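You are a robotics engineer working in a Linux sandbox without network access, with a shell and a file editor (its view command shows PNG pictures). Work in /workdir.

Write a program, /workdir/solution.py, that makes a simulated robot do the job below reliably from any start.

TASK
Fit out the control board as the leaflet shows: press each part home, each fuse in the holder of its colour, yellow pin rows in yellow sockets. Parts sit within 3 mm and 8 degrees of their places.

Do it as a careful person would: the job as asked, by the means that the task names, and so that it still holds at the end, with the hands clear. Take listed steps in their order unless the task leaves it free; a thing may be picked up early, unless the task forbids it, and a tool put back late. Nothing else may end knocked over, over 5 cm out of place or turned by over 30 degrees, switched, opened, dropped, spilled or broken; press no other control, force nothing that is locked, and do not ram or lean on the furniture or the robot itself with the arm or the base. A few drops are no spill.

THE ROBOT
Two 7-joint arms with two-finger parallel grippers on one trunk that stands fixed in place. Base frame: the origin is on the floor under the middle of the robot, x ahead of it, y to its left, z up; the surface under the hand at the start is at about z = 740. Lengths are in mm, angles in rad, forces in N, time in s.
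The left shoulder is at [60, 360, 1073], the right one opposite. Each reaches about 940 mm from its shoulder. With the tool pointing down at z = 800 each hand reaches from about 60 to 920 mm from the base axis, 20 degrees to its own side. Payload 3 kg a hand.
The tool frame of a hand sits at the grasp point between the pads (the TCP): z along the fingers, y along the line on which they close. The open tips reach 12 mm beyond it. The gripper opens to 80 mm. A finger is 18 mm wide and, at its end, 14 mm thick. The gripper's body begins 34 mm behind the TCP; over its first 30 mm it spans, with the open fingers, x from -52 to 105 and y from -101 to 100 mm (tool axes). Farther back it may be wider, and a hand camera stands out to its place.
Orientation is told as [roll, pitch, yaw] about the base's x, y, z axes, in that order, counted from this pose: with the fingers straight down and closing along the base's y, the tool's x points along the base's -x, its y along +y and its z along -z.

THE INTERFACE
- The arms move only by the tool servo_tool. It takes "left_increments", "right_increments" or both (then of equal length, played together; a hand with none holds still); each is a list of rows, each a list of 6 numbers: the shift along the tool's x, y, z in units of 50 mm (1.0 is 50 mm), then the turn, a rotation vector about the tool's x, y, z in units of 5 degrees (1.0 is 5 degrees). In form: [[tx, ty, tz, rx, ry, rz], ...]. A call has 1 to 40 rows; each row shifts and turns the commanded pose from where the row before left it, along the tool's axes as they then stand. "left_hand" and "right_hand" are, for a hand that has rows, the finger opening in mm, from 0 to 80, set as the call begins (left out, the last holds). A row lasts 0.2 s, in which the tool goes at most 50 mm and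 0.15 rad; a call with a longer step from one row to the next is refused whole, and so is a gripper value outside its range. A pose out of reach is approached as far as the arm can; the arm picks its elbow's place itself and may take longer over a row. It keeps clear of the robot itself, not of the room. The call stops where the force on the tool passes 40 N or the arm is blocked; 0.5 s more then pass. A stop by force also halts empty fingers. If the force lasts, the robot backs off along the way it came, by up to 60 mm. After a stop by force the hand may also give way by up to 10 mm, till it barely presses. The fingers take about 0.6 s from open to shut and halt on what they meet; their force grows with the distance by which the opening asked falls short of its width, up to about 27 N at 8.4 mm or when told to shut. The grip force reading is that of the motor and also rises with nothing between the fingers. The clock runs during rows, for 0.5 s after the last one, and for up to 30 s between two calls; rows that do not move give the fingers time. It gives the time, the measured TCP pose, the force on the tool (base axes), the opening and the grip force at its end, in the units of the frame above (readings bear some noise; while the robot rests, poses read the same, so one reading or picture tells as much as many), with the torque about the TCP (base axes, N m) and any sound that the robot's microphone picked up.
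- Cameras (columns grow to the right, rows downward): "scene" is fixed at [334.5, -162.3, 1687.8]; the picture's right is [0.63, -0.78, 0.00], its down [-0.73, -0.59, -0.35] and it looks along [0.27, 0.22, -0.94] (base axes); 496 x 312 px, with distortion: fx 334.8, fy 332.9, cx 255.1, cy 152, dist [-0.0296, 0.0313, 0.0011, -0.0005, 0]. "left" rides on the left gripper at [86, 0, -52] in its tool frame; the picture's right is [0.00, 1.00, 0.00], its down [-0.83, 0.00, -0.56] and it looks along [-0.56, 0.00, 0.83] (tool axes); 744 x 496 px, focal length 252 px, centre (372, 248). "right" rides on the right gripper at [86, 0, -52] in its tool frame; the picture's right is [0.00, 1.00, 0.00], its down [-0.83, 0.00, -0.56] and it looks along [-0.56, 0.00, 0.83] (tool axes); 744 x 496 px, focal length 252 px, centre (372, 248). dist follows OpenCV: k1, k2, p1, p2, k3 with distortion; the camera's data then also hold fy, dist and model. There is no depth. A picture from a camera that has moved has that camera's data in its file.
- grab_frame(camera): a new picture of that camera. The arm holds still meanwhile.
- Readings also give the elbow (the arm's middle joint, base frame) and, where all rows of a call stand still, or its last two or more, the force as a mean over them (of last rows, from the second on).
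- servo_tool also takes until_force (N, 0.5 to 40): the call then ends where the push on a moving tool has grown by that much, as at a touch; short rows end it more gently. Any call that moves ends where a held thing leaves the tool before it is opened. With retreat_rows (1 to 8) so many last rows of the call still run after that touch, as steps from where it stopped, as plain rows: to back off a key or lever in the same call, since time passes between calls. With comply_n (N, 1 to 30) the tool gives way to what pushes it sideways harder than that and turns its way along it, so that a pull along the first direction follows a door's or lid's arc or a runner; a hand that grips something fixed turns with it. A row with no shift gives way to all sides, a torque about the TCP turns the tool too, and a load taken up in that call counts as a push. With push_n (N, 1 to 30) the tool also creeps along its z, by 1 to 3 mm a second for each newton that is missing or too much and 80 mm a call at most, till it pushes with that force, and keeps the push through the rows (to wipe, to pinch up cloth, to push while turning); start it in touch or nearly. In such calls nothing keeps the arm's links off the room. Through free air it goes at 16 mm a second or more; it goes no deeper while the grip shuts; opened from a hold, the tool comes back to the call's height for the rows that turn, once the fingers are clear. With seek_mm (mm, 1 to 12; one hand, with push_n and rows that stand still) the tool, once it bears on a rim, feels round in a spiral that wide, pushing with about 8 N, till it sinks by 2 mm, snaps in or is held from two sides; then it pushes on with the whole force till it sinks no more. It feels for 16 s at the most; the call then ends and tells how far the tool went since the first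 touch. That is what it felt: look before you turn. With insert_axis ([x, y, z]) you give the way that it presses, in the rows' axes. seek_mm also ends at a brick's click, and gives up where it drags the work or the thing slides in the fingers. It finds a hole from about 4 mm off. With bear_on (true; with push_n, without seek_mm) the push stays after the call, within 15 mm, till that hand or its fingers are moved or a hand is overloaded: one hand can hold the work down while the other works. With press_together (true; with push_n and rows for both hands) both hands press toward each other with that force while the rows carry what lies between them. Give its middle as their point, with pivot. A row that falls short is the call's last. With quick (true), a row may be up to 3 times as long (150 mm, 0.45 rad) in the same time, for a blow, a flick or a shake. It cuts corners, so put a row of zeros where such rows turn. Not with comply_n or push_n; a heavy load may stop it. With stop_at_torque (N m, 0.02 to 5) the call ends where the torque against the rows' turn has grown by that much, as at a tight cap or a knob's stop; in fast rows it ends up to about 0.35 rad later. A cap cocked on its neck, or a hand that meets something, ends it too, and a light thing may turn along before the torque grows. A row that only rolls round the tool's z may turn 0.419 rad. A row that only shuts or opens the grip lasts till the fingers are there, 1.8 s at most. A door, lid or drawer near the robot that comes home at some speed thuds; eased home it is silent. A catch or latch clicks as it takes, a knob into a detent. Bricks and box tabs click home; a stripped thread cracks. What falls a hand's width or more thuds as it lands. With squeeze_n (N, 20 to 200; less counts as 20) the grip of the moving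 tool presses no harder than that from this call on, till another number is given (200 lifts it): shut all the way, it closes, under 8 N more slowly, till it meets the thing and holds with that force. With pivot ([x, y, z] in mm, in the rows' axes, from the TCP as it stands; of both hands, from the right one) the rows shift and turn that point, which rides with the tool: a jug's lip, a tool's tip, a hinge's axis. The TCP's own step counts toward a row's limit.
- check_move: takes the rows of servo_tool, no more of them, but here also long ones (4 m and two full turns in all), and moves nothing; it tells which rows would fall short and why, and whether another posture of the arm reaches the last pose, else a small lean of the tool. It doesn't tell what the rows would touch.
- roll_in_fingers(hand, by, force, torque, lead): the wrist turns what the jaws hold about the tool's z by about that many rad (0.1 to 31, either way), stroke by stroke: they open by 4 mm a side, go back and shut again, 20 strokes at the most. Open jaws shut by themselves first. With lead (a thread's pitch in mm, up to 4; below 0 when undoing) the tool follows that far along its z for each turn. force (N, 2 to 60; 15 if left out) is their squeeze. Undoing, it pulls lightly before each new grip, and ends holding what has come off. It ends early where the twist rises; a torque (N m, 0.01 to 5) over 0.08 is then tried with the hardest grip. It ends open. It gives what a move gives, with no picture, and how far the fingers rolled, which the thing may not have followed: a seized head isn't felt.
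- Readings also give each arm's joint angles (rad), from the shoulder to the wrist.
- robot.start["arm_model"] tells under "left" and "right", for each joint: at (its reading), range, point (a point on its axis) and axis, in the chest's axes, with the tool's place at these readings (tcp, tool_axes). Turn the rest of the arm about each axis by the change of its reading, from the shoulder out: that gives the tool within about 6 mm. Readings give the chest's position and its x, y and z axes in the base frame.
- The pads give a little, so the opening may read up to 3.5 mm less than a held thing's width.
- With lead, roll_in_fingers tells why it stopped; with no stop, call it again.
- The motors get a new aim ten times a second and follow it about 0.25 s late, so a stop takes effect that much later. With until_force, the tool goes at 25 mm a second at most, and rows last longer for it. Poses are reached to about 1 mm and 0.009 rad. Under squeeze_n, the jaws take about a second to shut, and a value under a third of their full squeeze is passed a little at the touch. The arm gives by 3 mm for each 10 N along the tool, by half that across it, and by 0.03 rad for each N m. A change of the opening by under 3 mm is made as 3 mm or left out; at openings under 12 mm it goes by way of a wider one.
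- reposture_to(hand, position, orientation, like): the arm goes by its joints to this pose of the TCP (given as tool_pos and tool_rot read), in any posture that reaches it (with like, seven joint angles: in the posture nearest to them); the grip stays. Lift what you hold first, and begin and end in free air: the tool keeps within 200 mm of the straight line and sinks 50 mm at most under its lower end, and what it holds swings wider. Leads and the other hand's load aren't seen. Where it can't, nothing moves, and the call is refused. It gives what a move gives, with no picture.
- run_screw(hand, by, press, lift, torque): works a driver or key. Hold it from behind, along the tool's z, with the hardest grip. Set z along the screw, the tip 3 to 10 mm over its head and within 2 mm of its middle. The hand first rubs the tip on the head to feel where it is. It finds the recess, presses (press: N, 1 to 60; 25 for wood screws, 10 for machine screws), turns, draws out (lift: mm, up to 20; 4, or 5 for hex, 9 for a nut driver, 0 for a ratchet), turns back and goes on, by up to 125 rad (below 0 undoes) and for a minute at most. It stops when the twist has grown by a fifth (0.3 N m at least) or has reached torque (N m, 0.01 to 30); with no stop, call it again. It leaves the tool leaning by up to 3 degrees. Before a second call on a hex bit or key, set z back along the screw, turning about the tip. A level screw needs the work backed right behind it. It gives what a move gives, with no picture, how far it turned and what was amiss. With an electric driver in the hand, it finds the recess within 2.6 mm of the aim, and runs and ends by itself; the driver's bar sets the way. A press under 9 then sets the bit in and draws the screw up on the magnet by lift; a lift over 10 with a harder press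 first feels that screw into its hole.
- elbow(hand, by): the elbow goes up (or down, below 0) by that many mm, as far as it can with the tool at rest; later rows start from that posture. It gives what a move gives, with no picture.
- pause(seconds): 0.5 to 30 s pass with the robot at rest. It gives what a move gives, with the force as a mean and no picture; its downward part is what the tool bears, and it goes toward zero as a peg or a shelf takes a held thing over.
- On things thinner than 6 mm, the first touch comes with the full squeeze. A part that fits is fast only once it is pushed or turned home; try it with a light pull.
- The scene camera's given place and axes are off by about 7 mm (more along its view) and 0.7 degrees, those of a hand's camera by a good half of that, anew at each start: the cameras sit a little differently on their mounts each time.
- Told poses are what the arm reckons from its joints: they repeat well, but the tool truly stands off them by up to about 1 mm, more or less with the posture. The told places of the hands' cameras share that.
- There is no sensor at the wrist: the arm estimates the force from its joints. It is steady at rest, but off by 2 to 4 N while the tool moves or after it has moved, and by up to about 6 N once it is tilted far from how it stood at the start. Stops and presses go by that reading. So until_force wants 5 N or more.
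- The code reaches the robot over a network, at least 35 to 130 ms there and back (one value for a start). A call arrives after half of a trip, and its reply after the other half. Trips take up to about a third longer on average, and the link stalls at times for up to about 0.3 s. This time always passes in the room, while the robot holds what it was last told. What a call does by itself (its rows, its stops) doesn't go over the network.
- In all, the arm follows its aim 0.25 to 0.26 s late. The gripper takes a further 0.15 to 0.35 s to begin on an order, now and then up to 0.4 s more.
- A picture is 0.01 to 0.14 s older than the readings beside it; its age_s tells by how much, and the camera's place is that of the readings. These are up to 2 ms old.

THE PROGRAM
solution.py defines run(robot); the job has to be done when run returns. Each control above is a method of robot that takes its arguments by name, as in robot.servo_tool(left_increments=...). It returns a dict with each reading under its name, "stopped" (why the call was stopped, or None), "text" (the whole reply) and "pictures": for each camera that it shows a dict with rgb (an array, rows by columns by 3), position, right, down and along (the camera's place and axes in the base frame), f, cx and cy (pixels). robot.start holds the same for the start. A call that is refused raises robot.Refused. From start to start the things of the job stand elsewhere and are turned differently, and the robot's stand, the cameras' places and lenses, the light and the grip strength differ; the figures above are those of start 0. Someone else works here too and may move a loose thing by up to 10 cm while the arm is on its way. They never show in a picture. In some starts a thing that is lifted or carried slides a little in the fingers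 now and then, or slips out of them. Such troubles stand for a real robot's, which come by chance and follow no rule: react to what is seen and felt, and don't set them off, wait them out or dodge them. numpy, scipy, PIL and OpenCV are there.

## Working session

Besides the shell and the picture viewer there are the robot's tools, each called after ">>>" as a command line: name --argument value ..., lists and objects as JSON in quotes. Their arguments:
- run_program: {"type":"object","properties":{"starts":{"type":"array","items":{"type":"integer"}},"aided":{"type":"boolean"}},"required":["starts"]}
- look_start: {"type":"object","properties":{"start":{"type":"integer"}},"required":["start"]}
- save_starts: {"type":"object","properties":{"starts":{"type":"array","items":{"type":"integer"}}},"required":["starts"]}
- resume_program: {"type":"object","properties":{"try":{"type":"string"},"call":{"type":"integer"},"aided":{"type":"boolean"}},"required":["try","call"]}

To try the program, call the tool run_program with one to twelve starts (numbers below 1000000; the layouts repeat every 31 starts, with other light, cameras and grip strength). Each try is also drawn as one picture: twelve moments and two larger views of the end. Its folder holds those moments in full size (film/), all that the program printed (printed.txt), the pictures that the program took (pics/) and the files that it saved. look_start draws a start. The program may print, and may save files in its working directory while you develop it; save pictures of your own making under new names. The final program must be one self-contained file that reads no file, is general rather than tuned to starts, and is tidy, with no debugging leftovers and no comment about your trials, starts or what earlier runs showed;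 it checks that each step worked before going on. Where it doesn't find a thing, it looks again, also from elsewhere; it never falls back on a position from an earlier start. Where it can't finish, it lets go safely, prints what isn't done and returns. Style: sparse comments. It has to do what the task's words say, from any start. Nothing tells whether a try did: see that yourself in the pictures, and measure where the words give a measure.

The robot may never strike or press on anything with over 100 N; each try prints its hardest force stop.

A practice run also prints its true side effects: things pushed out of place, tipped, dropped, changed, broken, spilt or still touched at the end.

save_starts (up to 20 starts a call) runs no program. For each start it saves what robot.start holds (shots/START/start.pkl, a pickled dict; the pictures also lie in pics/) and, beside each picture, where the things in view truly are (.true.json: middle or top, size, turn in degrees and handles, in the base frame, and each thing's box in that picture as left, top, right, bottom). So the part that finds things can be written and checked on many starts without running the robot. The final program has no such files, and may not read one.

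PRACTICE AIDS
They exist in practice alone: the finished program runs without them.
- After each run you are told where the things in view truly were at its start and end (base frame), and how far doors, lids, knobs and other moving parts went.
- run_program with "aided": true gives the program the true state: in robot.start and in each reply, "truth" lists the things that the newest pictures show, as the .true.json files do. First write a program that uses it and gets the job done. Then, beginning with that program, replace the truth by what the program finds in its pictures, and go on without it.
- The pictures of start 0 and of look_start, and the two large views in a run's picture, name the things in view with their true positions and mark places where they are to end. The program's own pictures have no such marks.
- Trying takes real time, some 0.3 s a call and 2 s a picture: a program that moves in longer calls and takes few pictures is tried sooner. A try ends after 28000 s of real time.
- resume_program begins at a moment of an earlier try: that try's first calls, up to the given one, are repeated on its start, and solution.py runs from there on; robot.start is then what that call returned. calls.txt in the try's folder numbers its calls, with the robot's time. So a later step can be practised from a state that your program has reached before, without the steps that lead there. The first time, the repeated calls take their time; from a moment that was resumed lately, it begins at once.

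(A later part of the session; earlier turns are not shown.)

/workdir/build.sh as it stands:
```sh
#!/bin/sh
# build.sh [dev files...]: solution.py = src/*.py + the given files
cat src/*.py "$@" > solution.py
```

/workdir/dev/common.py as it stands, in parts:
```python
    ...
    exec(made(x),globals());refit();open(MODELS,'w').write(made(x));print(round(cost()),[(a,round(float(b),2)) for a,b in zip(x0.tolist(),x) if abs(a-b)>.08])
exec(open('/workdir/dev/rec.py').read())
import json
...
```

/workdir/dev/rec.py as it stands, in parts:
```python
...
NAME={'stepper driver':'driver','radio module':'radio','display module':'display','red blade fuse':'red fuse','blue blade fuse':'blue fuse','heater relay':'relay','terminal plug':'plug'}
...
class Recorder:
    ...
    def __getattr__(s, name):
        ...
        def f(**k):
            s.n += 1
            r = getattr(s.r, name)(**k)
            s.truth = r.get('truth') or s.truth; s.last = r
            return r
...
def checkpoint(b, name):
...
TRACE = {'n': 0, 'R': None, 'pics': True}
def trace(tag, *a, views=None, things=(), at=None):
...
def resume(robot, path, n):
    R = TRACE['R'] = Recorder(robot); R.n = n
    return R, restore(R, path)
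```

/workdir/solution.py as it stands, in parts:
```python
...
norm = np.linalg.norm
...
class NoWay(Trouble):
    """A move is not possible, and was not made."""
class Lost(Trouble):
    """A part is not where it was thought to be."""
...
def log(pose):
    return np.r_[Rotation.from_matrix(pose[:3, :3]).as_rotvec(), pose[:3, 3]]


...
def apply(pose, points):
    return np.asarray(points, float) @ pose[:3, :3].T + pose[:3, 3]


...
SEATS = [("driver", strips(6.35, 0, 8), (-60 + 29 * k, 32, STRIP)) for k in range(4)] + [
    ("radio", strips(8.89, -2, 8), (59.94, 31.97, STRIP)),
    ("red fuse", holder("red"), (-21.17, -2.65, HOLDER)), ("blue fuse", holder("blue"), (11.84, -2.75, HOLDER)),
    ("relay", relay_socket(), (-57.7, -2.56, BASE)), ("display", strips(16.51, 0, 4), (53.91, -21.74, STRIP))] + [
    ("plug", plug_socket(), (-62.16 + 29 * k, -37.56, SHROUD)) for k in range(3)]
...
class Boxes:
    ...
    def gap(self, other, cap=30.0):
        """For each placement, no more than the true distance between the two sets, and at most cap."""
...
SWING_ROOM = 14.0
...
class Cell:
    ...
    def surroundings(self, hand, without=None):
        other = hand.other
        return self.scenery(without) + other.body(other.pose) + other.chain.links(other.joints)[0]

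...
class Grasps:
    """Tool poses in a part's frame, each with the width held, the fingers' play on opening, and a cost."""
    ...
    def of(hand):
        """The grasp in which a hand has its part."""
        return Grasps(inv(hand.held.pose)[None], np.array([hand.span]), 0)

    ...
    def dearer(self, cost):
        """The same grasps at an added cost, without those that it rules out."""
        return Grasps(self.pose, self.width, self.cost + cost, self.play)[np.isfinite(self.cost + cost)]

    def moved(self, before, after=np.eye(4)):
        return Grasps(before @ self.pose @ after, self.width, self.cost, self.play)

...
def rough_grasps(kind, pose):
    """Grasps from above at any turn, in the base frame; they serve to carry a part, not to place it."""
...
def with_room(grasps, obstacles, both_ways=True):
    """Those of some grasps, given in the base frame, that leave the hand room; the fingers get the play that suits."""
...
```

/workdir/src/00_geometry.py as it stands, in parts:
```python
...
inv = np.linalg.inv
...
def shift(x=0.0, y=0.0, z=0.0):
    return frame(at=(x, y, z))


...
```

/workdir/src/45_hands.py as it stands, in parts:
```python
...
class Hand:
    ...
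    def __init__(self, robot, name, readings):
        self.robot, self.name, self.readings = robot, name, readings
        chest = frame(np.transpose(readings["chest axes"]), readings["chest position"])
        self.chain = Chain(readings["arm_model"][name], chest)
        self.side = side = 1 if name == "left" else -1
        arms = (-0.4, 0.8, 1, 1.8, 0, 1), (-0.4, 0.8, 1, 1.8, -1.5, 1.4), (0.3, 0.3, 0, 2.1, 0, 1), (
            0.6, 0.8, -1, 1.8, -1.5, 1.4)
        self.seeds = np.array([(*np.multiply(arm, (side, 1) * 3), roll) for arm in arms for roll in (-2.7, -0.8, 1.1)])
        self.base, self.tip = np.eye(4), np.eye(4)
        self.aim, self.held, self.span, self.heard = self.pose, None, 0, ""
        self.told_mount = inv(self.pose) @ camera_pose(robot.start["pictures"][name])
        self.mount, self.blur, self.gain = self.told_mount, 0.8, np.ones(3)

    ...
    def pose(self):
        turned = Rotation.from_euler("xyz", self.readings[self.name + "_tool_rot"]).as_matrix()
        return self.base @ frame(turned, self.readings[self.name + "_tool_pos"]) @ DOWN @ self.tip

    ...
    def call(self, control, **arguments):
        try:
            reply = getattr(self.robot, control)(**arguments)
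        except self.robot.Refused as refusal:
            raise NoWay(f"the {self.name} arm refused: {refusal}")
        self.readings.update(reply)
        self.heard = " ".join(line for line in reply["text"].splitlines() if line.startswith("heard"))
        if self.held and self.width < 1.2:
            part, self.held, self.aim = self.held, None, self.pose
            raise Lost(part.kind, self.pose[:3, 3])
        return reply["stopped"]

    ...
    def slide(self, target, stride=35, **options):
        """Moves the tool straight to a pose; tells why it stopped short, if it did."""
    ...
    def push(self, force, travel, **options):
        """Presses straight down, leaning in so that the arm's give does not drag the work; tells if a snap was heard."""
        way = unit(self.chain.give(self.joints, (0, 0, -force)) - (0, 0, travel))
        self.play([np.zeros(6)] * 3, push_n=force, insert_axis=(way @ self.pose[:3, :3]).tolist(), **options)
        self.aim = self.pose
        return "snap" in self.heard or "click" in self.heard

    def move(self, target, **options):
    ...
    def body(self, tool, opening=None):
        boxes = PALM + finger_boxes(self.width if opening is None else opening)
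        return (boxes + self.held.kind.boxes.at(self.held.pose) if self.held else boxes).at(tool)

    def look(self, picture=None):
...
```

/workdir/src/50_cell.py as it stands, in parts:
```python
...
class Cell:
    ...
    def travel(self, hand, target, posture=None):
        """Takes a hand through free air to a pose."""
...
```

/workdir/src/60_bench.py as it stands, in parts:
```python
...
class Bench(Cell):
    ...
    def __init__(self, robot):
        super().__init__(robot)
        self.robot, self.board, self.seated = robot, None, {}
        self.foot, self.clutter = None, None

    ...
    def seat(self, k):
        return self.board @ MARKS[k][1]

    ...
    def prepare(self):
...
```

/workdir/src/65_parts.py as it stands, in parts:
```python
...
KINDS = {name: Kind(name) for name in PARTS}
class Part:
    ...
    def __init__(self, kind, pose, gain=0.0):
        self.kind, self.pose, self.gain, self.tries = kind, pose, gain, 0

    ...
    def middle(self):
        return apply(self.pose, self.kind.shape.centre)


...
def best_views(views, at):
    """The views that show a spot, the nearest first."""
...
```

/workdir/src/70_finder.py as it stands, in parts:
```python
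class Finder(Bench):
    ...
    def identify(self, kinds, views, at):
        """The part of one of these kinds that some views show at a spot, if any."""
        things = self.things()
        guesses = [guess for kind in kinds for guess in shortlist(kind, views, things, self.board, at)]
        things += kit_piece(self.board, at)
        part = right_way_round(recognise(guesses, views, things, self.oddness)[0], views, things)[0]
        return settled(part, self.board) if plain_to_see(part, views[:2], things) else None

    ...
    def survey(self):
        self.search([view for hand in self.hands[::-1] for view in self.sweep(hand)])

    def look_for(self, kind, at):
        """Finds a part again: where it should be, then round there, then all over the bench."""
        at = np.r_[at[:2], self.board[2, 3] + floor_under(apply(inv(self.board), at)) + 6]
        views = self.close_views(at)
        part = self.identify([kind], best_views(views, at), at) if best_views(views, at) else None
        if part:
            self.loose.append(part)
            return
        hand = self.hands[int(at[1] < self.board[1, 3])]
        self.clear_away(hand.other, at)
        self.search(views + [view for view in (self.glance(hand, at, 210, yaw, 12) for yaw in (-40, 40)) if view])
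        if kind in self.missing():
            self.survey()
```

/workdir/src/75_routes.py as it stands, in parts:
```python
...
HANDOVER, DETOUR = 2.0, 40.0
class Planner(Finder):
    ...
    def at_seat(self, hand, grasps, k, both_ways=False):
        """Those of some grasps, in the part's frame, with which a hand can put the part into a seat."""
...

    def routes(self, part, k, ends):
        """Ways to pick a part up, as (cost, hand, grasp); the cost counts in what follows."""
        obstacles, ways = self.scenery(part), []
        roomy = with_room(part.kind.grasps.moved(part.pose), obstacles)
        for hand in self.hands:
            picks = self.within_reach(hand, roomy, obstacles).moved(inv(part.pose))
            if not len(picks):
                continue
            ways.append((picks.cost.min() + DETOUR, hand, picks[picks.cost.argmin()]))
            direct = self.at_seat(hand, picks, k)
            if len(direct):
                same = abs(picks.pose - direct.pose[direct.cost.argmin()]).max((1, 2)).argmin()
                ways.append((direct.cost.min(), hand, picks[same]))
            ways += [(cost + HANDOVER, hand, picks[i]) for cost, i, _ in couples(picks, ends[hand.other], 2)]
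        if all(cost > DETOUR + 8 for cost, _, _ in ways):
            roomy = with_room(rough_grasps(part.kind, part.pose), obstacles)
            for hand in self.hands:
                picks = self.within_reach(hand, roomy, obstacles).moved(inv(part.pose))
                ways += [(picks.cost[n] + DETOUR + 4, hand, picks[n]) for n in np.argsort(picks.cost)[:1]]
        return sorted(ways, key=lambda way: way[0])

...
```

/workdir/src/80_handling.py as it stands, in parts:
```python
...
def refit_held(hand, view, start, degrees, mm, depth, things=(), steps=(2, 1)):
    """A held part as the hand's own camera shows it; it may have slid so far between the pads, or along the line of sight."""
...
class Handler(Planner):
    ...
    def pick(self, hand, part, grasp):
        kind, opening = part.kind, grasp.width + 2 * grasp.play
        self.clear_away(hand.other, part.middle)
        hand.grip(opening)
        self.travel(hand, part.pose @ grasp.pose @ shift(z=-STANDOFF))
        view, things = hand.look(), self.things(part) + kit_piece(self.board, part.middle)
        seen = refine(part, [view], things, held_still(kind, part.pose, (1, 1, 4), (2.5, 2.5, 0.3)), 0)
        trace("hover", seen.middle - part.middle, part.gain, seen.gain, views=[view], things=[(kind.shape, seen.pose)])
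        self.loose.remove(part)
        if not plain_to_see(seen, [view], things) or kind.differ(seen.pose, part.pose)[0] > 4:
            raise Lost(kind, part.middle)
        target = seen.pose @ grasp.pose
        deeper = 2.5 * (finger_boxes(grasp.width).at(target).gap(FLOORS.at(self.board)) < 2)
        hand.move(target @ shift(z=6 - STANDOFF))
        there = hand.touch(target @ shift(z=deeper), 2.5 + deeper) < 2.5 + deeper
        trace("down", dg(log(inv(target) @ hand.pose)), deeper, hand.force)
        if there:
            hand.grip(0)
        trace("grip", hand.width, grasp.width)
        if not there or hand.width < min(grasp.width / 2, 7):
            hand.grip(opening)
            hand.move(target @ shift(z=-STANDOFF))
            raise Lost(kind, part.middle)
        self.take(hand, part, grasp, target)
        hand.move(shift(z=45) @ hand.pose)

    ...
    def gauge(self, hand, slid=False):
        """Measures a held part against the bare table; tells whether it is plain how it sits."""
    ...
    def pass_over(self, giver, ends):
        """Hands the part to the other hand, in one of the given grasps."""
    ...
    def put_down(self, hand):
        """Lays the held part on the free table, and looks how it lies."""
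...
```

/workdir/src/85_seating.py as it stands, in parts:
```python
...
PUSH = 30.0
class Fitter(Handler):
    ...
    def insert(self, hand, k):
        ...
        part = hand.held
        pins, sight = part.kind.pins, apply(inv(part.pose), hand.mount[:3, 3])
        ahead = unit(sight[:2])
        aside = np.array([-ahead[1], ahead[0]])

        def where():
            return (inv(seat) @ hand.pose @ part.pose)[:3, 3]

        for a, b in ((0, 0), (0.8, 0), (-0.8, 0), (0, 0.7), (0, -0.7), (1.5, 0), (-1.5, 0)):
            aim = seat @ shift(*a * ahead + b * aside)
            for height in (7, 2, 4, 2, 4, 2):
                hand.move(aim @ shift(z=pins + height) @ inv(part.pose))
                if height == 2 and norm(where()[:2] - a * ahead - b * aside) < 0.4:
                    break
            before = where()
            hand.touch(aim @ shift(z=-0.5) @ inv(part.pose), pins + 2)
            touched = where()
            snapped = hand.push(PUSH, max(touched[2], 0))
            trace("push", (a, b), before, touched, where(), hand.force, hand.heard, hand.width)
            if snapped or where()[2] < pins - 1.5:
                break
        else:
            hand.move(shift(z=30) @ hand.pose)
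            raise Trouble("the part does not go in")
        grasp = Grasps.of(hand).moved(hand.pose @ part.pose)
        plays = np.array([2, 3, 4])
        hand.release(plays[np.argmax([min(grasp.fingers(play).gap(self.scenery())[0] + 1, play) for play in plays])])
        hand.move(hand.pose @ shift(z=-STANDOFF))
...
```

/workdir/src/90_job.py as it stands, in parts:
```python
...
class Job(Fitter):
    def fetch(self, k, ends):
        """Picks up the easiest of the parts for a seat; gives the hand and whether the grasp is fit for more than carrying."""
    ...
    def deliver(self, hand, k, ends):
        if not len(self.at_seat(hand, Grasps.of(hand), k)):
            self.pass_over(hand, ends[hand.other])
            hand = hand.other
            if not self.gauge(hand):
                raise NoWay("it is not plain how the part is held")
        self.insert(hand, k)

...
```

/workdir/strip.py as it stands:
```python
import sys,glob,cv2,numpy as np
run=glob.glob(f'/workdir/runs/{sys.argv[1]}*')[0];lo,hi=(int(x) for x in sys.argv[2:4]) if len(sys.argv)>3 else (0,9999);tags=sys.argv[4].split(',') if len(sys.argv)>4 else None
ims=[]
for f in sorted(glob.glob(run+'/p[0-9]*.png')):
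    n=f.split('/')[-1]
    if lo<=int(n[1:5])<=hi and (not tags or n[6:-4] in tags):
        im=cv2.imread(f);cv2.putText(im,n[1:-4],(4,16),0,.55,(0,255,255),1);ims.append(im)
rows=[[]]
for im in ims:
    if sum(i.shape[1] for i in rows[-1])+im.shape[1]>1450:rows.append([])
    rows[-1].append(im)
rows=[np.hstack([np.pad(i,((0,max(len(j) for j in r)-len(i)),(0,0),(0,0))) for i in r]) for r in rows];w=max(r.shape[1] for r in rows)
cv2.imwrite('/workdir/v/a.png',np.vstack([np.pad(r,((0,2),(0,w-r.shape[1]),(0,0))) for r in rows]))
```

View /workdir/v/a.png

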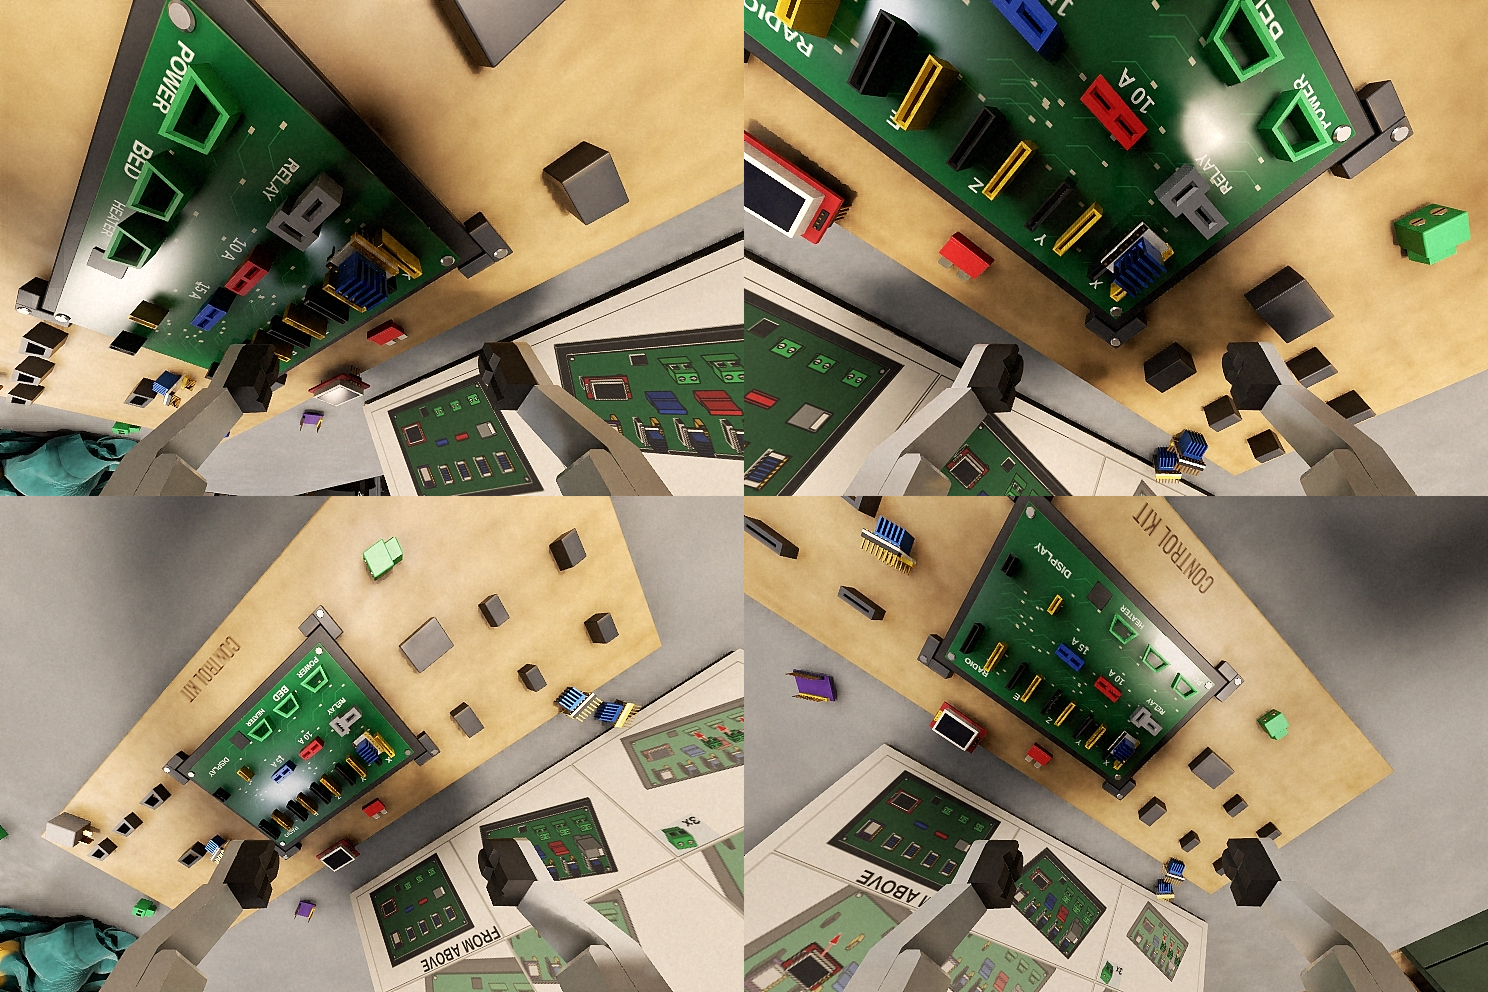

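```bash
cd /workdir && python3 - <<'E'
import re
s=open('dev/rec.py').read()
s=s.replace("""            r = getattr(s.r, name)(**k)
""","""            try: r = getattr(s.r, name)(**k)
            except s.Refused as e:
                s.n -= 1
                with open('log.txt', 'a') as f: f.write(f'-- REFUSED {name} {e}\\n')
                raise
            with open('log.txt', 'a') as f:
                short = {a: (np.round(np.sum(v, 0) * (50, 50, 50, 5, 5, 5), 2).tolist(), len(v)) if 'incr' in a else np.round(v, 2).tolist() if isinstance(v, list) else v for a, v in k.items()}
                f.write(f'## {s.n} {name} {short}\\n' + ('' if name == 'grab_frame' else r['text'] + '\\n'))
            if r.get('stopped') and 'until_force' not in k or 'heard' in r['text']: print(s.n, '!!', name, r.get('stopped'), [l for l in r['text'].splitlines() if 'heard' in l])
""")
open('dev/rec.py','w').write(s)
E
cat > dev/x9.py <<'E'
def run(robot):
    R,b=resume(robot,'/workdir/runs/017_start17/ck140.pkl',140);b.__class__=Job;TRACE['dump']=1
    for p in b.loose:p.tries=0
    k=0;kind=KINDS['driver']
    ends = {hand: b.at_seat(hand, kind.grasps, k, True) for hand in b.hands}
    hand,sound=b.fetch(k,ends);b.gauge(hand);checkpoint(b,f'ck{R.n}')
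    try:b.deliver(hand,k,ends)
    except Lost as e:print(e,R.last['text']);print(b.seat(0)[:3,3])
    checkpoint(b,f'ck{R.n}')
E
./build.sh dev/rec.py dev/x9.py
```

```text
(no output)
```

>>> resume_program --try "017_start17" --call 140 --aided true

```text
start 17: the program ran to its end; ended at 258 s after 13 calls; force stops 0; side effects: none; picture: runs/023_start17/film.png
truly, at the start (base frame, mm): stepper driver middle [849.0, 189.0, 747.0], turned 43.0 degrees; stepper driver middle [809.0, 160.0, 761.0], turned -163.0 degrees; stepper driver middle [728.0, 242.0, 751.0], turned 93.0 degrees; stepper driver middle [722.0, -175.0, 761.0], turned -168.0 degrees; radio module middle [859.0, -200.0, 747.0], turned -153.0 degrees; display module middle [805.0, -89.0, 761.0], turned 88.0 degrees; red blade fuse middle [790.0, -26.0, 756.0], turned -93.0 degrees; blue blade fuse middle [791.0, -266.0, 756.0], turned 65.0 degrees; heater relay middle [617.0, -264.0, 762.0], turned -72.0 degrees; terminal plug middle [727.0, -349.0, 746.0], turned 108.0 degrees; terminal plug middle [640.0, 105.0, 760.0], turned -10.0 degrees; terminal plug middle [556.0, -357.0, 748.0], turned -15.0 degrees; teal t-shirt middle [692.0, -533.0, 784.0], its own corners (two of the hem, then the upper outer ends) [[701.0, -627.0, 743.0], [673.0, -523.0, 742.0], [821.0, -614.0, 752.0], [633.0, -602.0, 741.0]], the middle of its top edge [725.0, -423.0, 745.0], 12% lying open; control board middle [705.0, -40.0, 765.0], turned -90.0 degrees; control kit board middle [705.0, -40.0, 753.0], turned -90.0 degrees
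truly, at the end (base frame, mm): stepper driver middle [849.0, 189.0, 747.0], turned 43.0 degrees; stepper driver middle [809.0, 160.0, 761.0], turned -163.0 degrees; stepper driver middle [730.0, 80.0, 761.0], turned -142.0 degrees; stepper driver middle [722.0, -175.0, 761.0], turned -168.0 degrees; radio module middle [859.0, -200.0, 747.0], turned -153.0 degrees; display module middle [805.0, -89.0, 761.0], turned 88.0 degrees; red blade fuse middle [790.0, -26.0, 756.0], turned -93.0 degrees; blue blade fuse middle [791.0, -266.0, 756.0], turned 65.0 degrees; heater relay middle [617.0, -264.0, 762.0], turned -72.0 degrees; terminal plug middle [727.0, -349.0, 746.0], turned 108.0 degrees; terminal plug middle [640.0, 105.0, 760.0], turned -10.0 degrees; terminal plug middle [556.0, -357.0, 748.0], turned -15.0 degrees; control board middle [705.0, -40.0, 765.0], turned -90.0 degrees; control kit board middle [705.0, -40.0, 753.0], turned -90.0 degrees; controller leaflet middle [964.0, 75.0, 873.0], turned -88.0 degrees; teal t-shirt middle [692.0, -533.0, 784.0], its own corners (two of the hem, then the upper outer ends) [[701.0, -627.0, 743.0], [673.0, -523.0, 742.0], [821.0, -614.0, 752.0], [633.0, -602.0, 741.0]], the middle of its top edge [725.0, -423.0, 745.0], 12% lying open
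140 route 0 driver 6.16 left [728. 242. 751.] 0.0
146 hover [-0.22 -0.06 -0.16] 0.51 0.51
148 down [-0.   -0.13 -0.19 -0.41  0.26  0.61] 0.0 [ 0.6 -0.9  1.9]
149 grip 13.2 14.13
152 loose 0.42 -0.28
152 gauge left [0.41 0.01 3.95] [-0.21  2.19 -0.87] 0.42
153 !! reposture_to stopped (left hand): the held thing left the tool; the commanded pose is now the measured one []
the driver is no longer at [715.   1. 832.] t: 257.7
left_tool_pos: [713.5, 1.6, 831.1]
left_tool_rot: [-0.007, -0.039, -1.501]
left_contact_force: [0.5, -0.7, 1.2]
left_torque: [0.1, 0.02, 0.25]
left_gripper_width: 0.0
left_grasp_force: 28.7
left_joint angles: [0.164, 0.969, 0.468, 1.307, -0.426, 0.951, -0.805]
left_elbow: [351.8, 274.0, 1191.0]
right_tool_pos: [420.2, -339.7, 969.4]
right_tool_rot: [-0.002, -0.002, -0.002]
right_contact_force: [1.4, -3.4, 0.3]
right_torque: [0.47, -0.08, -0.02]
right_gripper_width: 79.7
right_grasp_force: 0.1
right_joint angles: [-0.574, -0.522, 0.677, 2.779, 0.436, 0.831, -0.267]
right_elbow: [2.9, -261.1, 1378.9]
chest position: [0.5, 0.4, 1073.1]
chest axes: [[1.0, 0.0001, -0.0004], [-0.0001, 1.0, -0.0003], [0.0004, 0.0003, 1.0]]
stopped (left hand): the held thing left the tool; the commanded pose is now the measured one
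[736.55  19.91 774.37]
```

```bash
cd /workdir && grep -E "^##|left_gripper_width|left_grasp|left_tool_pos|^t:" runs/023_start17/log.txt | cut -c1-200 | paste -sd' ' | sed 's/## /\n/g' | sed 's/left_//g' | cut -c1-330; python3 strip.py 023
```

```text
141 reposture_to {'hand': 'right', 'position': [419.7, -340.06, 969.6], 'orientation': [0.0, 0.0, 0.0], 'like': [-0.62, -0.54, 0.72, 2.77, 0.47, 0.85, -0.29]} t: 237.6 tool_pos: [420.8, 339.0, 969.6] gripper_width: 79.8 grasp_force: 0.0 
142 servo_tool {'increments': ([0.0, 0.0, 0.0, 0.0, 0.0, 0.0], 1), 'hand': 24.130000000000003} t: 239.1 tool_pos: [420.7, 338.8, 969.7] gripper_width: 24.2 grasp_force: 0.0 
143 reposture_to {'hand': 'left', 'position': [396.45, 209.98, 849.91], 'orientation': [0.04, 0.74, 0.38], 'like': [-1.13, 1.02, 1.31, 2.38, -0.56, 1.26, 1.12]} t: 242.4 tool_pos: [395.8, 210.4, 850.1] gripper_width: 24.2 grasp_force: 0.0 
144 reposture_to {'hand': 'left', 'position': [470.56, 230.83, 978.8], 'orientation': [0.6, 0.42, 1.26], 'like': [-0.4, 0.2, 0.61, 2.1, 0.18, 1.53, 1.3]} t: 244.4 tool_pos: [470.1, 230.6, 979.2] gripper_width: 24.2 grasp_force: 0.0 
145 reposture_to {'hand': 'left', 'position': [729.16, 245.36, 795.83], 'orientation': [-0.0, 0.0, 1.63], 'like': [0.39, 0.79, -0.24, 1.66, 0.26, 0.72, 1.65]} t: 246.5 tool_pos: [728.9, 245.6, 795.9] gripper_width: 24.2 grasp_force: 0.1 
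146 grab_frame {'camera': 'left'} 
147 servo_tool {'increments': ([0.56, 0.31, 6.21, 0.4, -0.26, 1.05], 1)} t: 247.4 tool_pos: [729.0, 245.3, 790.1] gripper_width: 24.2 grasp_force: 0.0 
148 servo_tool {'increments': ([0.04, 0.14, 26.14, -0.02, -0.13, 0.05], 1), 'until_force': 6.0} t: 249.0 tool_pos: [728.6, 245.6, 763.1] gripper_width: 24.2 grasp_force: 0.1 
149 servo_tool {'increments': ([0.0, 0.0, 0.0, 0.0, 0.0, 0.0], 1), 'hand': 0.0} t: 250.2 tool_pos: [728.5, 245.6, 763.1] gripper_width: 13.2 grasp_force: 39.3 
150 servo_tool {'increments': ([-0.63, -0.14, -44.6, -0.04, -0.08, 0.17], 2)} t: 251.3 tool_pos: [728.4, 245.8, 807.7] gripper_width: 13.2 grasp_force: 39.1 
151 reposture_to {'hand': 'left', 'position': [389.42, -5.09, 822.49], 'orientation': [0.0, 0.0, 0.0], 'like': [0.58, 0.32, 0.24, 2.42, -0.18, 0.42, 0.97]} t: 254.1 tool_pos: [390.2, -4.5, 822.6] gripper_width: 13.2 grasp_force: 38.0 
152 grab_frame {'camera': 'left'} 
153 reposture_to {'hand': 'left', 'position': [735.06, 18.44, 830.52], 'orientation': [-0.0, -0.04, -1.58], 'like': [0.13, 1.03, 0.5, 1.21, -0.46, 1.0, -0.92]} t: 257.7 tool_pos: [713.5, 1.6, 831.1] gripper_width: 0.0 grasp_force: 28.7
```

View /workdir/v/a.png

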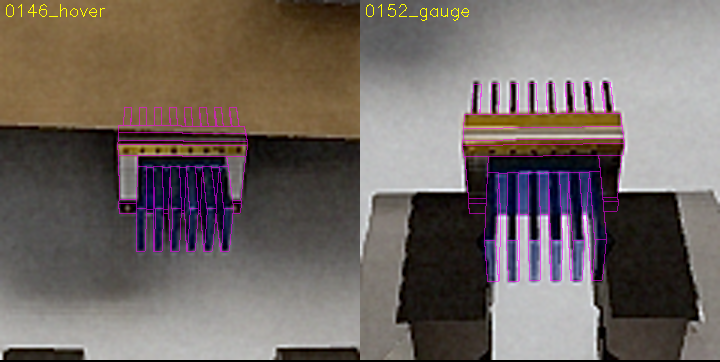

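```bash
cd /workdir && cat > dev/x9.py <<'E'
def run(robot):
    R,b=resume(robot,'/workdir/runs/017_start17/ck140.pkl',140);b.__class__=Job;TRACE['pics']=0
    for p in b.loose:p.tries=0
    k=0;kind=KINDS['driver']
    ends = {hand: b.at_seat(hand, kind.grasps, k, True) for hand in b.hands}
    hand,sound=b.fetch(k,ends);print('grasp',inv(hand.held.pose)[:3,3]);b.gauge(hand)
    def g(tag):
        v=hand.look();best=max((refit_held(hand,v,shift(z=z)@hand.held.pose,10,5,3) for z in (0,3)),key=lambda p:p.gain)
        hand.held=best;print(R.n,tag,R.last.get('t'),inv(best.pose)[:3,3],round(best.gain,2),hand.width)
    try:
        for i in range(3):
            hand.call('pause',seconds=4);g('rest')
        P=hand.pose
        for i in range(8):
            b.travel(hand,shift(0,150,10)@P);b.travel(hand,P);g('swing')
    except Lost as e:print(e,R.last['t'])
E
./build.sh dev/rec.py dev/x9.py
```

```text
(no output)
```

>>> resume_program --try "017_start17" --call 140 --aided true

```text
start 17: the program ran to its end; ended at 294 s after 42 calls; force stops 0; side effects: cb driver3 is still touched; picture: runs/024_start17/film.png
truly, at the start (base frame, mm): stepper driver middle [849.0, 189.0, 747.0], turned 43.0 degrees; stepper driver middle [809.0, 160.0, 761.0], turned -163.0 degrees; stepper driver middle [728.0, 242.0, 751.0], turned 93.0 degrees; stepper driver middle [722.0, -175.0, 761.0], turned -168.0 degrees; radio module middle [859.0, -200.0, 747.0], turned -153.0 degrees; display module middle [805.0, -89.0, 761.0], turned 88.0 degrees; red blade fuse middle [790.0, -26.0, 756.0], turned -93.0 degrees; blue blade fuse middle [791.0, -266.0, 756.0], turned 65.0 degrees; heater relay middle [617.0, -264.0, 762.0], turned -72.0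 degrees; terminal plug middle [727.0, -349.0, 746.0], turned 108.0 degrees; terminal plug middle [640.0, 105.0, 760.0], turned -10.0 degrees; terminal plug middle [556.0, -357.0, 748.0], turned -15.0 degrees; teal t-shirt middle [692.0, -533.0, 784.0], its own corners (two of the hem, then the upper outer ends) [[701.0, -627.0, 743.0], [673.0, -523.0, 742.0], [821.0, -614.0, 752.0], [633.0, -602.0, 741.0]], the middle of its top edge [725.0, -423.0, 745.0], 12% lying open; control board middle [705.0, -40.0, 765.0], turned -90.0 degrees; control kit board middle [705.0, -40.0, 753.0], turned -90.0 degrees
truly, at the end (base frame, mm): stepper driver middle [849.0, 189.0, 747.0], turned 43.0 degrees; stepper driver middle [809.0, 160.0, 761.0], turned -163.0 degrees; stepper driver middle [386.0, -6.0, 807.0], turned 0.0 degrees; stepper driver middle [722.0, -175.0, 761.0], turned -168.0 degrees; radio module middle [859.0, -200.0, 747.0], turned -153.0 degrees; display module middle [805.0, -89.0, 761.0], turned 88.0 degrees; red blade fuse middle [790.0, -26.0, 756.0], turned -93.0 degrees; blue blade fuse middle [791.0, -266.0, 756.0], turned 65.0 degrees; heater relay middle [617.0, -264.0, 762.0], turned -72.0 degrees; terminal plug middle [727.0, -349.0, 746.0], turned 108.0 degrees; terminal plug middle [640.0, 105.0, 760.0], turned -10.0 degrees; terminal plug middle [556.0, -357.0, 748.0], turned -15.0 degrees; control board middle [705.0, -40.0, 765.0], turned -90.0 degrees; control kit board middle [705.0, -40.0, 753.0], turned -90.0 degrees; teal t-shirt middle [692.0, -533.0, 784.0], its own corners (two of the hem, then the upper outer ends) [[701.0, -627.0, 743.0], [673.0, -523.0, 742.0], [821.0, -614.0, 752.0], [633.0, -602.0, 741.0]], the middle of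 its top edge [725.0, -423.0, 745.0], 12% lying open
140 route 0 driver 6.16 left [728. 242. 751.] 0.0
146 hover [-0.25 -0.53 -0.11] 0.51 0.47
148 down [ 0.13 -0.3   0.15  0.16 -0.06  0.06] 0.0 [ 1.1 -0.8  2.1]
149 grip 13.2 14.13
grasp [ 1.85 -0.   18.16]
152 gauge left [-0.03  0.04  1.05] [-0.38  1.98 -0.84] 0.43
154 rest None [ 0.99  0.06 19.35] 0.43 13.2
156 rest None [ 1.02  0.03 19.32] 0.42 13.2
158 rest None [ 1.06  0.03 19.31] 0.43 13.2
161 swing None [ 1.06  0.03 19.32] 0.43 13.2
164 swing None [ 0.73  0.1  22.35] 0.44 13.2
167 swing None [ 0.72  0.09 22.38] 0.44 13.2
170 swing None [ 0.71  0.09 22.37] 0.43 13.2
173 swing None [ 0.77  0.09 22.32] 0.44 13.2
176 swing None [ 0.66  0.09 22.4 ] 0.44 13.2
179 swing None [ 0.67  0.09 22.39] 0.44 13.2
182 swing None [ 0.74  0.06 22.33] 0.44 13.2
```

```bash
cd /workdir
python3 - <<'E'
s=open('src/45_hands.py').read()
s=s.replace('''        self.heard = " ".join(line for line in reply["text"].splitlines() if line.startswith("heard"))
        if self.held and self.width < 1.2:
            part, self.held, self.aim = self.held, None, self.pose
            raise Lost(part.kind, self.pose[:3, 3])
''','''        self.snapped |= any("snap" in line for line in reply["text"].splitlines() if line.startswith("heard"))
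        for hand in (self, self.other):
            if hand.held and hand.width < 1.2:
                part, hand.held, self.aim = hand.held, None, self.pose
                raise Lost(part.kind, apply(hand.pose, part.middle))
''')
s=s.replace('self.aim, self.held, self.span, self.heard = self.pose, None, 0, ""','self.aim, self.held, self.span, self.snapped = self.pose, None, 0, False')
s=s.replace('''does not drag the work; tells if a snap was heard."""''','''does not drag the work."""''')
s=s.replace('''        return "snap" in self.heard or "click" in self.heard
''','')
open('src/45_hands.py','w').write(s)

s=open('src/70_finder.py').read()
s=s.replace('''        things = self.things()
        guesses = [guess for kind in kinds''','''        if not views:
            return None
        things = self.things()
        guesses = [guess for kind in kinds''')
s=s.replace("part = self.identify([kind], best_views(views, at), at) if best_views(views, at) else None","part = self.identify([kind], best_views(views, at), at)")
open('src/70_finder.py','w').write(s)

s=open('src/85_seating.py').read()
s=s.replace('''        for a, b in ((0, 0), (0.8, 0)''','''        hand.snapped = False
        for a, b in ((0, 0), (0.8, 0)''')
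s=s.replace('''            snapped = hand.push(PUSH, max(touched[2], 0))
            trace("push", (a, b), before, touched, where(), hand.force, hand.heard, hand.width)
            if snapped or''','''            hand.push(PUSH, max(touched[2], 0))
            trace("push", (a, b), before, touched, where(), hand.force, hand.snapped, hand.width)
            if hand.snapped or''')
open('src/85_seating.py','w').write(s)

s=open('src/75_routes.py').read()
s=s.replace('''    def routes(self''','''    def untried(self, grasps):
        """Grasps in the base frame, made dearer where they are like those tried before."""
        for tool in self.tried:
            near = norm(grasps.pose[:, :3, 3] - tool[:3, 3], axis=1) < 25
            grasps = grasps.dearer(near * (3 + 8 * (abs(grasps.pose[:, :3, 1] @ tool[:3, 1]) > 0.9)))
        return grasps

    def routes(self''')
s=s.replace("roomy = with_room(part.kind.grasps.moved(part.pose), obstacles)","roomy = self.untried(with_room(part.kind.grasps.moved(part.pose), obstacles))")
s=s.replace("roomy = with_room(rough_grasps(part.kind, part.pose), obstacles)","roomy = self.untried(with_room(rough_grasps(part.kind, part.pose), obstacles))")
s=s.replace('''as (cost, hand, grasp); the cost counts in what follows."""''','''as (cost, hand, grasp, whether that does for more than carrying)."""''')
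s=s.replace("ways.append((picks.cost.min() + DETOUR, hand, picks[picks.cost.argmin()]))","ways.append((picks.cost.min() + DETOUR, hand, picks[picks.cost.argmin()], False))")
s=s.replace("ways.append((direct.cost.min(), hand, picks[same]))","ways.append((direct.cost.min(), hand, picks[same], True))")
s=s.replace("[(cost + HANDOVER, hand, picks[i]) for","[(cost + HANDOVER, hand, picks[i], True) for")
s=s.replace("if all(cost > DETOUR + 8 for cost, _, _ in ways):","if all(way[0] > DETOUR + 8 for way in ways):")
s=s.replace("[(picks.cost[n] + DETOUR + 4, hand, picks[n]) for","[(picks.cost[n] + DETOUR + 4, hand, picks[n], False) for")
open('src/75_routes.py','w').write(s)

s=open('src/60_bench.py').read()
s=s.replace("self.foot, self.clutter = None, None","self.foot, self.clutter, self.tried = None, None, []")
open('src/60_bench.py','w').write(s)

s=open('src/65_parts.py').read()
s=s.replace("self.kind, self.pose, self.gain, self.tries = kind, pose, gain, 0","self.kind, self.pose, self.gain = kind, pose, gain")
open('src/65_parts.py','w').write(s)

s=open('src/80_handling.py').read()
s=s.replace('''        if not there or hand.width < min(grasp.width / 2, 7):
''','''        if not there or hand.width < min(grasp.width / 2, 7):
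            self.tried.append(target)
''')
open('src/80_handling.py','w').write(s)
E
cat > src/90_job.py <<'E'


# ---------------------------------------------------------------- the job

ATTEMPTS = 8


class Job(Fitter):
    def fetch(self, k, ends):
        """Picks up the easiest of the parts for a seat; gives the hand and whether the grasp does for more than carrying."""
        kind = KINDS[SEATS[k][0]]
        if not any(part.kind is kind for part in self.loose):
            self.survey()
        ways = [(part, *way) for part in self.loose if part.kind is kind for way in self.routes(part, k, ends)[:1]]
        if not ways:
            raise NoWay(f"there is no {kind.name} to be had")
        part, cost, hand, grasp, sound = min(ways, key=lambda way: way[1])
        trace("route", k, kind.name, cost, hand.name, part.middle.round(), np.degrees(np.arccos(part.pose[2, 2].clip(-1, 1))), sound)
        self.pick(hand, part, grasp)
        return hand, sound

    def deliver(self, hand, k, ends):
        if not self.gauge(hand):
            raise NoWay("it is not plain how the part is held")
        if len(self.at_seat(hand, Grasps.of(hand), k)):
            self.insert(hand, k)
        else:
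            self.pass_over(hand, ends[hand.other])
            self.deliver(hand.other, k, ends)

    def back_off(self):
        for hand in self.hands:
            if hand.body(hand.pose).gap(self.surroundings(hand)) < SWING_ROOM:
                hand.slide(shift(z=15) @ hand.pose @ shift(z=-25))

    def fit_out(self, k):
        kind, lost = KINDS[SEATS[k][0]], None
        for _ in range(ATTEMPTS):
            try:
                self.back_off()
                for hand in self.hands:
                    if hand.held:
                        self.put_down(hand)
                if lost:
                    self.look_for(lost.kind, lost.at)
                lost, ends = None, {hand: self.at_seat(hand, kind.grasps, k, True) for hand in self.hands}
                hand, sound = self.fetch(k, ends)
                if sound:
                    return self.deliver(hand, k, ends)
            except Trouble as why:
                trace("TROUBLE", why)
                lost = why if isinstance(why, Lost) else None
E
cat > dev/main.py <<'E'
def report(R,b,k):
    c=apply(b.seat(k),KINDS[SEATS[k][0]].shape.centre)
    print('==',k,SEATS[k][0],k in b.seated,[(np.round(t['centre']-c,1).tolist(),t['yaw'],t['tilt']) for t in R.truth or [] if t['name'] in NAME and norm(t['centre']-c)<12],'ck',R.n,flush=True)
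def go(R,b,stop=12):
    TRACE['dump']=1
    for k in range(stop):
        if k in b.seated:continue
        t0=time.time();b.fit_out(k);report(R,b,k);checkpoint(b,f'ck{R.n}');print('real',round(time.time()-t0))
        if k not in b.seated:break
def run(robot):
    R=TRACE['R']=Recorder(robot);b=Job(R);b.prepare();checkpoint(b,f'ck{R.n}');b.survey();checkpoint(b,f'ck{R.n}');print('surveyed',R.n,len(b.loose))
    go(R,b,STOP)
STOP=12
E
./build.sh dev/rec.py dev/main.py; echo "STOP=3" >> solution.py; python3 lst.py 2 | head -20
```

```text
-- 2
   blue blade fuse [653.0, -194.0, 756.0] [19.0, 5.0, 19.0] 152.0 87 [753.0, 759.0] 
   control board [655.0, 10.0, 765.0] [176.0, 126.0, 23.0] -90.0 0 [754.0, 777.0] 
   control kit board [655.0, 10.0, 753.0] [540.0, 220.0, 26.0] -90.0 0 [740.0, 766.0] 
   display module [763.0, 251.0, 754.0] [37.0, 26.0, 14.0] 8.0 25 [739.0, 769.0] 
   heater relay [725.0, -274.0, 748.0] [23.0, 15.0, 33.0] -66.0 90 [740.0, 755.0] 
   radio module [754.0, 43.0, 761.0] [21.0, 26.0, 14.0] 103.0 0 [754.0, 768.0] 
   red blade fuse [791.0, 89.0, 742.0] [19.0, 5.0, 19.0] 74.0 87 [739.0, 745.0] 
   stepper driver [648.0, 220.0, 761.0] [15.0, 20.0, 22.0] 157.0 105 [751.0, 771.0] 
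   stepper driver [678.0, 329.0, 747.0] [15.0, 20.0, 22.0] -97.0 105 [737.0, 757.0] 
   stepper driver [744.0, 181.0, 761.0] [15.0, 20.0, 22.0] -77.0 105 [751.0, 771.0] 
   stepper driver [760.0, 137.0, 761.0] [15.0, 20.0, 22.0] 153.0 105 [751.0, 771.0] 
   teal t-shirt [642.0, -483.0, 784.0] None None None None {'top_z': 884.0, 'lies_open': 0.12, 'neck': [675.0, -373.0, 745.0]}
   terminal plug [673.0, -305.0, 746.0] [15.0, 12.0, 22.0] -37.0 90 [740.0, 752.0] 
   terminal plug [694.0, -269.0, 752.0] [15.0, 12.0, 22.0] -17.0 142 [740.0, 765.0] 
   terminal plug [748.0, -231.0, 760.0] [15.0, 12.0, 22.0] 66.0 90 [754.0, 766.0] 
```

>>> run_program --starts '[2]' --aided true

```text
start 2: the program ran to its end; ended at 644 s after 365 calls; force stops 0; side effects: cb driver2 is still touched; picture: runs/025_start2/film.png
truly, at the start (base frame, mm): stepper driver middle [744.0, 181.0, 761.0], turned -77.0 degrees; stepper driver middle [760.0, 137.0, 761.0], turned 153.0 degrees; stepper driver middle [648.0, 220.0, 761.0], turned 157.0 degrees; stepper driver middle [678.0, 329.0, 747.0], turned -97.0 degrees; radio module middle [754.0, 43.0, 761.0], turned 103.0 degrees; display module middle [763.0, 251.0, 754.0], turned 8.0 degrees; red blade fuse middle [791.0, 89.0, 742.0], turned 74.0 degrees; blue blade fuse middle [653.0, -194.0, 756.0], turned 152.0 degrees; heater relay middle [725.0, -274.0, 748.0], turned -66.0 degrees; terminal plug middle [694.0, -269.0, 752.0], turned -17.0 degrees; terminal plug middle [673.0, -305.0, 746.0], turned -37.0 degrees; terminal plug middle [748.0, -231.0, 760.0], turned 66.0 degrees; teal t-shirt middle [642.0, -483.0, 784.0], its own corners (two of the hem, then the upper outer ends) [[650.0,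 -577.0, 743.0], [623.0, -473.0, 742.0], [771.0, -564.0, 752.0], [583.0, -552.0, 741.0]], the middle of its top edge [675.0, -373.0, 745.0], 12% lying open; control board middle [655.0, 10.0, 765.0], turned -90.0 degrees; control kit board middle [655.0, 10.0, 753.0], turned -90.0 degrees
truly, at the end (base frame, mm): stepper driver middle [744.0, 181.0, 761.0], turned -77.0 degrees; stepper driver middle [594.0, 12.0, 810.0], turned -180.0 degrees; stepper driver middle [648.0, 220.0, 761.0], turned 157.0 degrees; stepper driver middle [688.0, 70.0, 782.0], turned -90.0 degrees; radio module middle [754.0, 43.0, 761.0], turned 103.0 degrees; display module middle [763.0, 251.0, 754.0], turned 8.0 degrees; red blade fuse middle [791.0, 89.0, 742.0], turned 74.0 degrees; blue blade fuse middle [653.0, -194.0, 756.0], turned 152.0 degrees; heater relay middle [725.0, -274.0, 748.0], turned -66.0 degrees; terminal plug middle [694.0, -269.0, 752.0], turned -17.0 degrees; terminal plug middle [673.0, -305.0, 746.0], turned -37.0 degrees; terminal plug middle [748.0, -231.0, 760.0], turned 66.0 degrees; control board middle [655.0, 10.0, 765.0], turned -90.0 degrees; control kit board middle [655.0, 10.0, 753.0], turned -90.0 degrees; teal t-shirt middle [642.0, -483.0, 784.0], its own corners (two of the hem, then the upper outer ends) [[650.0, -577.0, 743.0], [623.0, -473.0, 742.0], [771.0, -564.0, 752.0], [583.0, -552.0, 741.0]], the middle of its top edge [675.0, -373.0, 745.0], 12% lying open; controller leaflet middle [937.0, 78.0, 873.0], turned -90.0 degrees
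rt is held
234 laid [ 0.19 -0.1  -1.31] 0.0
241 route 1 driver 13.1 left [474.   7. 747.] 105.15 True
245 hover [ 0.17  0.04 -0.08] 0.51 0.65
247 down [-0.31  0.09 -0.    0.33 -0.82  1.52] 2.5 [-0.9  1.5  1.6]
248 grip 19.9 20.32
251 loose -0.25 -0.26
251 gauge left [ 0.67 -0.05  1.32] [ 0.11 -1.76 -0.62] -0.26
251 TROUBLE it is not plain how the part is held
253 laid [ 0.13  0.15 -1.2 ] 0.0
260 route 1 driver 13.1 left [474.   8. 747.] 105.15 True
264 hover [0.19 0.46 0.07] 0.52 0.66
266 down [-0.14 -0.14  0.07 -0.37  0.18  2.07] 2.5 [-0.9  0.2  3.7]
267 grip 19.9 20.32
270 loose -0.19 -0.2
270 gauge left [ 0.75 -0.    1.69] [-0.14 -1.37 -0.67] -0.2
270 TROUBLE it is not plain how the part is held
272 laid [-0.32 -0.45 -1.2 ] 0.0
279 route 1 driver 13.09 left [473.   8. 747.] 105.15 True
283 hover [-0.49  0.22 -0.1 ] 0.5 0.68
285 down [-0.07 -0.12  0.18 -0.51  0.66  1.66] 2.5 [-1.8  1.7  0.8]
286 grip 19.9 20.32
289 loose -0.05 -0.07
289 gauge left [ 1.57 -0.06  0.9 ] [-0.09 -2.25 -0.27] -0.05
289 TROUBLE it is not plain how the part is held
291 laid [-0.04 -0.08 -0.48] 0.0
298 route 1 driver 13.09 left [473.   9. 747.] 105.15 True
302 hover [-0.62 -0.18 -0.05] 0.52 0.62
304 down [-0.08 -0.   -0.13 -0.33 -0.67  1.45] 2.5 [-1.1  1.3  1.7]
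305 grip 19.9 20.32
308 loose -0.77 -0.69
308 gauge left [ 0.43 -0.07  1.3 ] [-0.16 -0.49 -0.06] -0.69
308 TROUBLE it is not plain how the part is held
310 laid [ 0.9  -0.09 -1.23] 0.0
317 route 1 driver 13.1 right [475.   7. 747.] 105.15 True
320 hover [-0.48  0.14 -0.21] 0.53 0.61
322 down [-0.05 -0.17  0.03  0.23  0.08  1.95] 2.5 [-0.1  0.5  1.6]
323 grip 19.9 20.32
326 loose -0.11 -0.12
326 gauge right [-1.94 -0.04  0.82] [ 0.4   0.03 -0.05] -0.12
326 TROUBLE it is not plain how the part is held
328 laid [-0.   -0.52 -0.97] 0.0
336 route 1 driver 13.02 left [477.   7. 747.] 105.15 True
340 hover [-0.56  0.17  0.  ] 0.57 0.72
342 down [ 0.18  0.05 -0.03 -0.31  0.33  1.6 ] 2.5 [-1.   1.4  1.7]
343 grip 19.9 20.32
346 loose 0.06 -0.7
346 gauge left [ 0.06 -0.01  2.55] [-0.33  1.02 -0.06] 0.06
346 TROUBLE it is not plain how the part is held
348 laid [-0.58  0.28 -2.51] 0.0
355 route 1 driver 13.06 left [476.   7. 747.] 105.15 True
359 hover [-0.64 -0.45 -0.28] 0.62 0.65
361 down [ 0.    0.36  0.44 -0.82 -0.51  1.34] 2.5 [-1.6  1.3  1.8]
362 grip 19.9 20.32
365 loose 0.09 -0.89
365 gauge left [ 2.01 -0.    0.52] [ 0.01 -0.91  0.1 ] 0.09
365 TROUBLE it is not plain how the part is held
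== 1 driver False [] ck 365
real 212
```

```bash
cd /workdir && head -36 runs/025_start2/printed.txt | cut -c1-220; python3 strip.py 025 0 252
```

```text
surveyed 164 12
164 route 0 driver 12.85 left [677. 329. 747.] 105.15 True
168 hover [ 0.32  0.23 -0.02] 0.68 0.76
170 down [ 0.1   0.08 -0.17  0.2  -0.15  1.91] 2.5 [-0.8  0.5  2. ]
171 grip 19.9 20.32
175 loose 0.19 0.2
175 gauge left [0.78 0.19 0.78] [-0.16  3.62  0.08] 0.2
182 spot [ 0.16 -0.62  0.31 -1.67 -1.69 -0.6 ] [0.29, 0.23] grasp [ 0.   -0.54 22.58] [ 0.    0.26 -0.97] 9.17 5.0 6.65
185 taken [0.09 0.1  0.09 0.38 0.14 0.22] 8.4 [ 1.5  0.6 -0.7] [-1.2 -0.8  0.6]
192 loose 0.02 -0.16
192 gauge right [-4.06  0.43  2.75] [-0.65  5.97  0.23] 0.02
192 TROUBLE it is not plain how the part is held
194 laid [ 0.47 -0.85 -2.45] 0.0
201 route 0 driver 5.27 left [474.   6. 751.] 0.0 True
205 hover [-0.94 -0.45 -0.12] 0.64 0.76
207 down [-0.15 -0.27 -0.06 -0.22  0.06  0.16] 0.0 [-0.6  1.7  2.2]
208 grip 8.4 9.17
211 gauge left [ 0.94 -0.05  1.29] [ 0.26 -3.49 -0.38] 0.25
214 check [ 0.07 -0.    0.03] [ 0.04  0.56 -0.03] 0.11
214 board [-0.11  0.    0.16  0.32  0.65  0.03] 0.28
214 seat
218 push (0, 0) [0.05 0.36 7.55] [-0.05  0.73  3.86] [0.02 0.8  3.68] [ 4.1 -0.8 23.3] False 8.4
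221 board [-0.03  0.01  0.19 -0.18  0.71  0.52] 0.2
221 seated [ 0.52 -0.61  0.04  0.07  0.02  0.15] 0.19
== 0 driver True [([1.8, -0.0, 3.2], -90.0, 18)] ck 221
real 83
222 route 1 driver 14.21 left [760. 138. 761.] 105.15 True
225 hover [-1.   -0.13  0.02] 0.49 0.56
227 down [ 0.02  0.25 -0.21 -0.19  0.14  1.78] 2.5 [-1.5  1.9  3.8]
228 grip 19.9 20.32
232 loose -0.23 -0.24
232 gauge left [ 1.21 -0.02  1.62] [-0.04 -2.09 -0.  ] -0.24
232 TROUBLE it is not plain how the part is held
234 laid [ 0.19 -0.1  -1.31] 0.0
241 route 1 driver 13.1 left [474.   7. 747.] 105.15 True
245 hover [ 0.17  0.04 -0.08] 0.51 0.65
```

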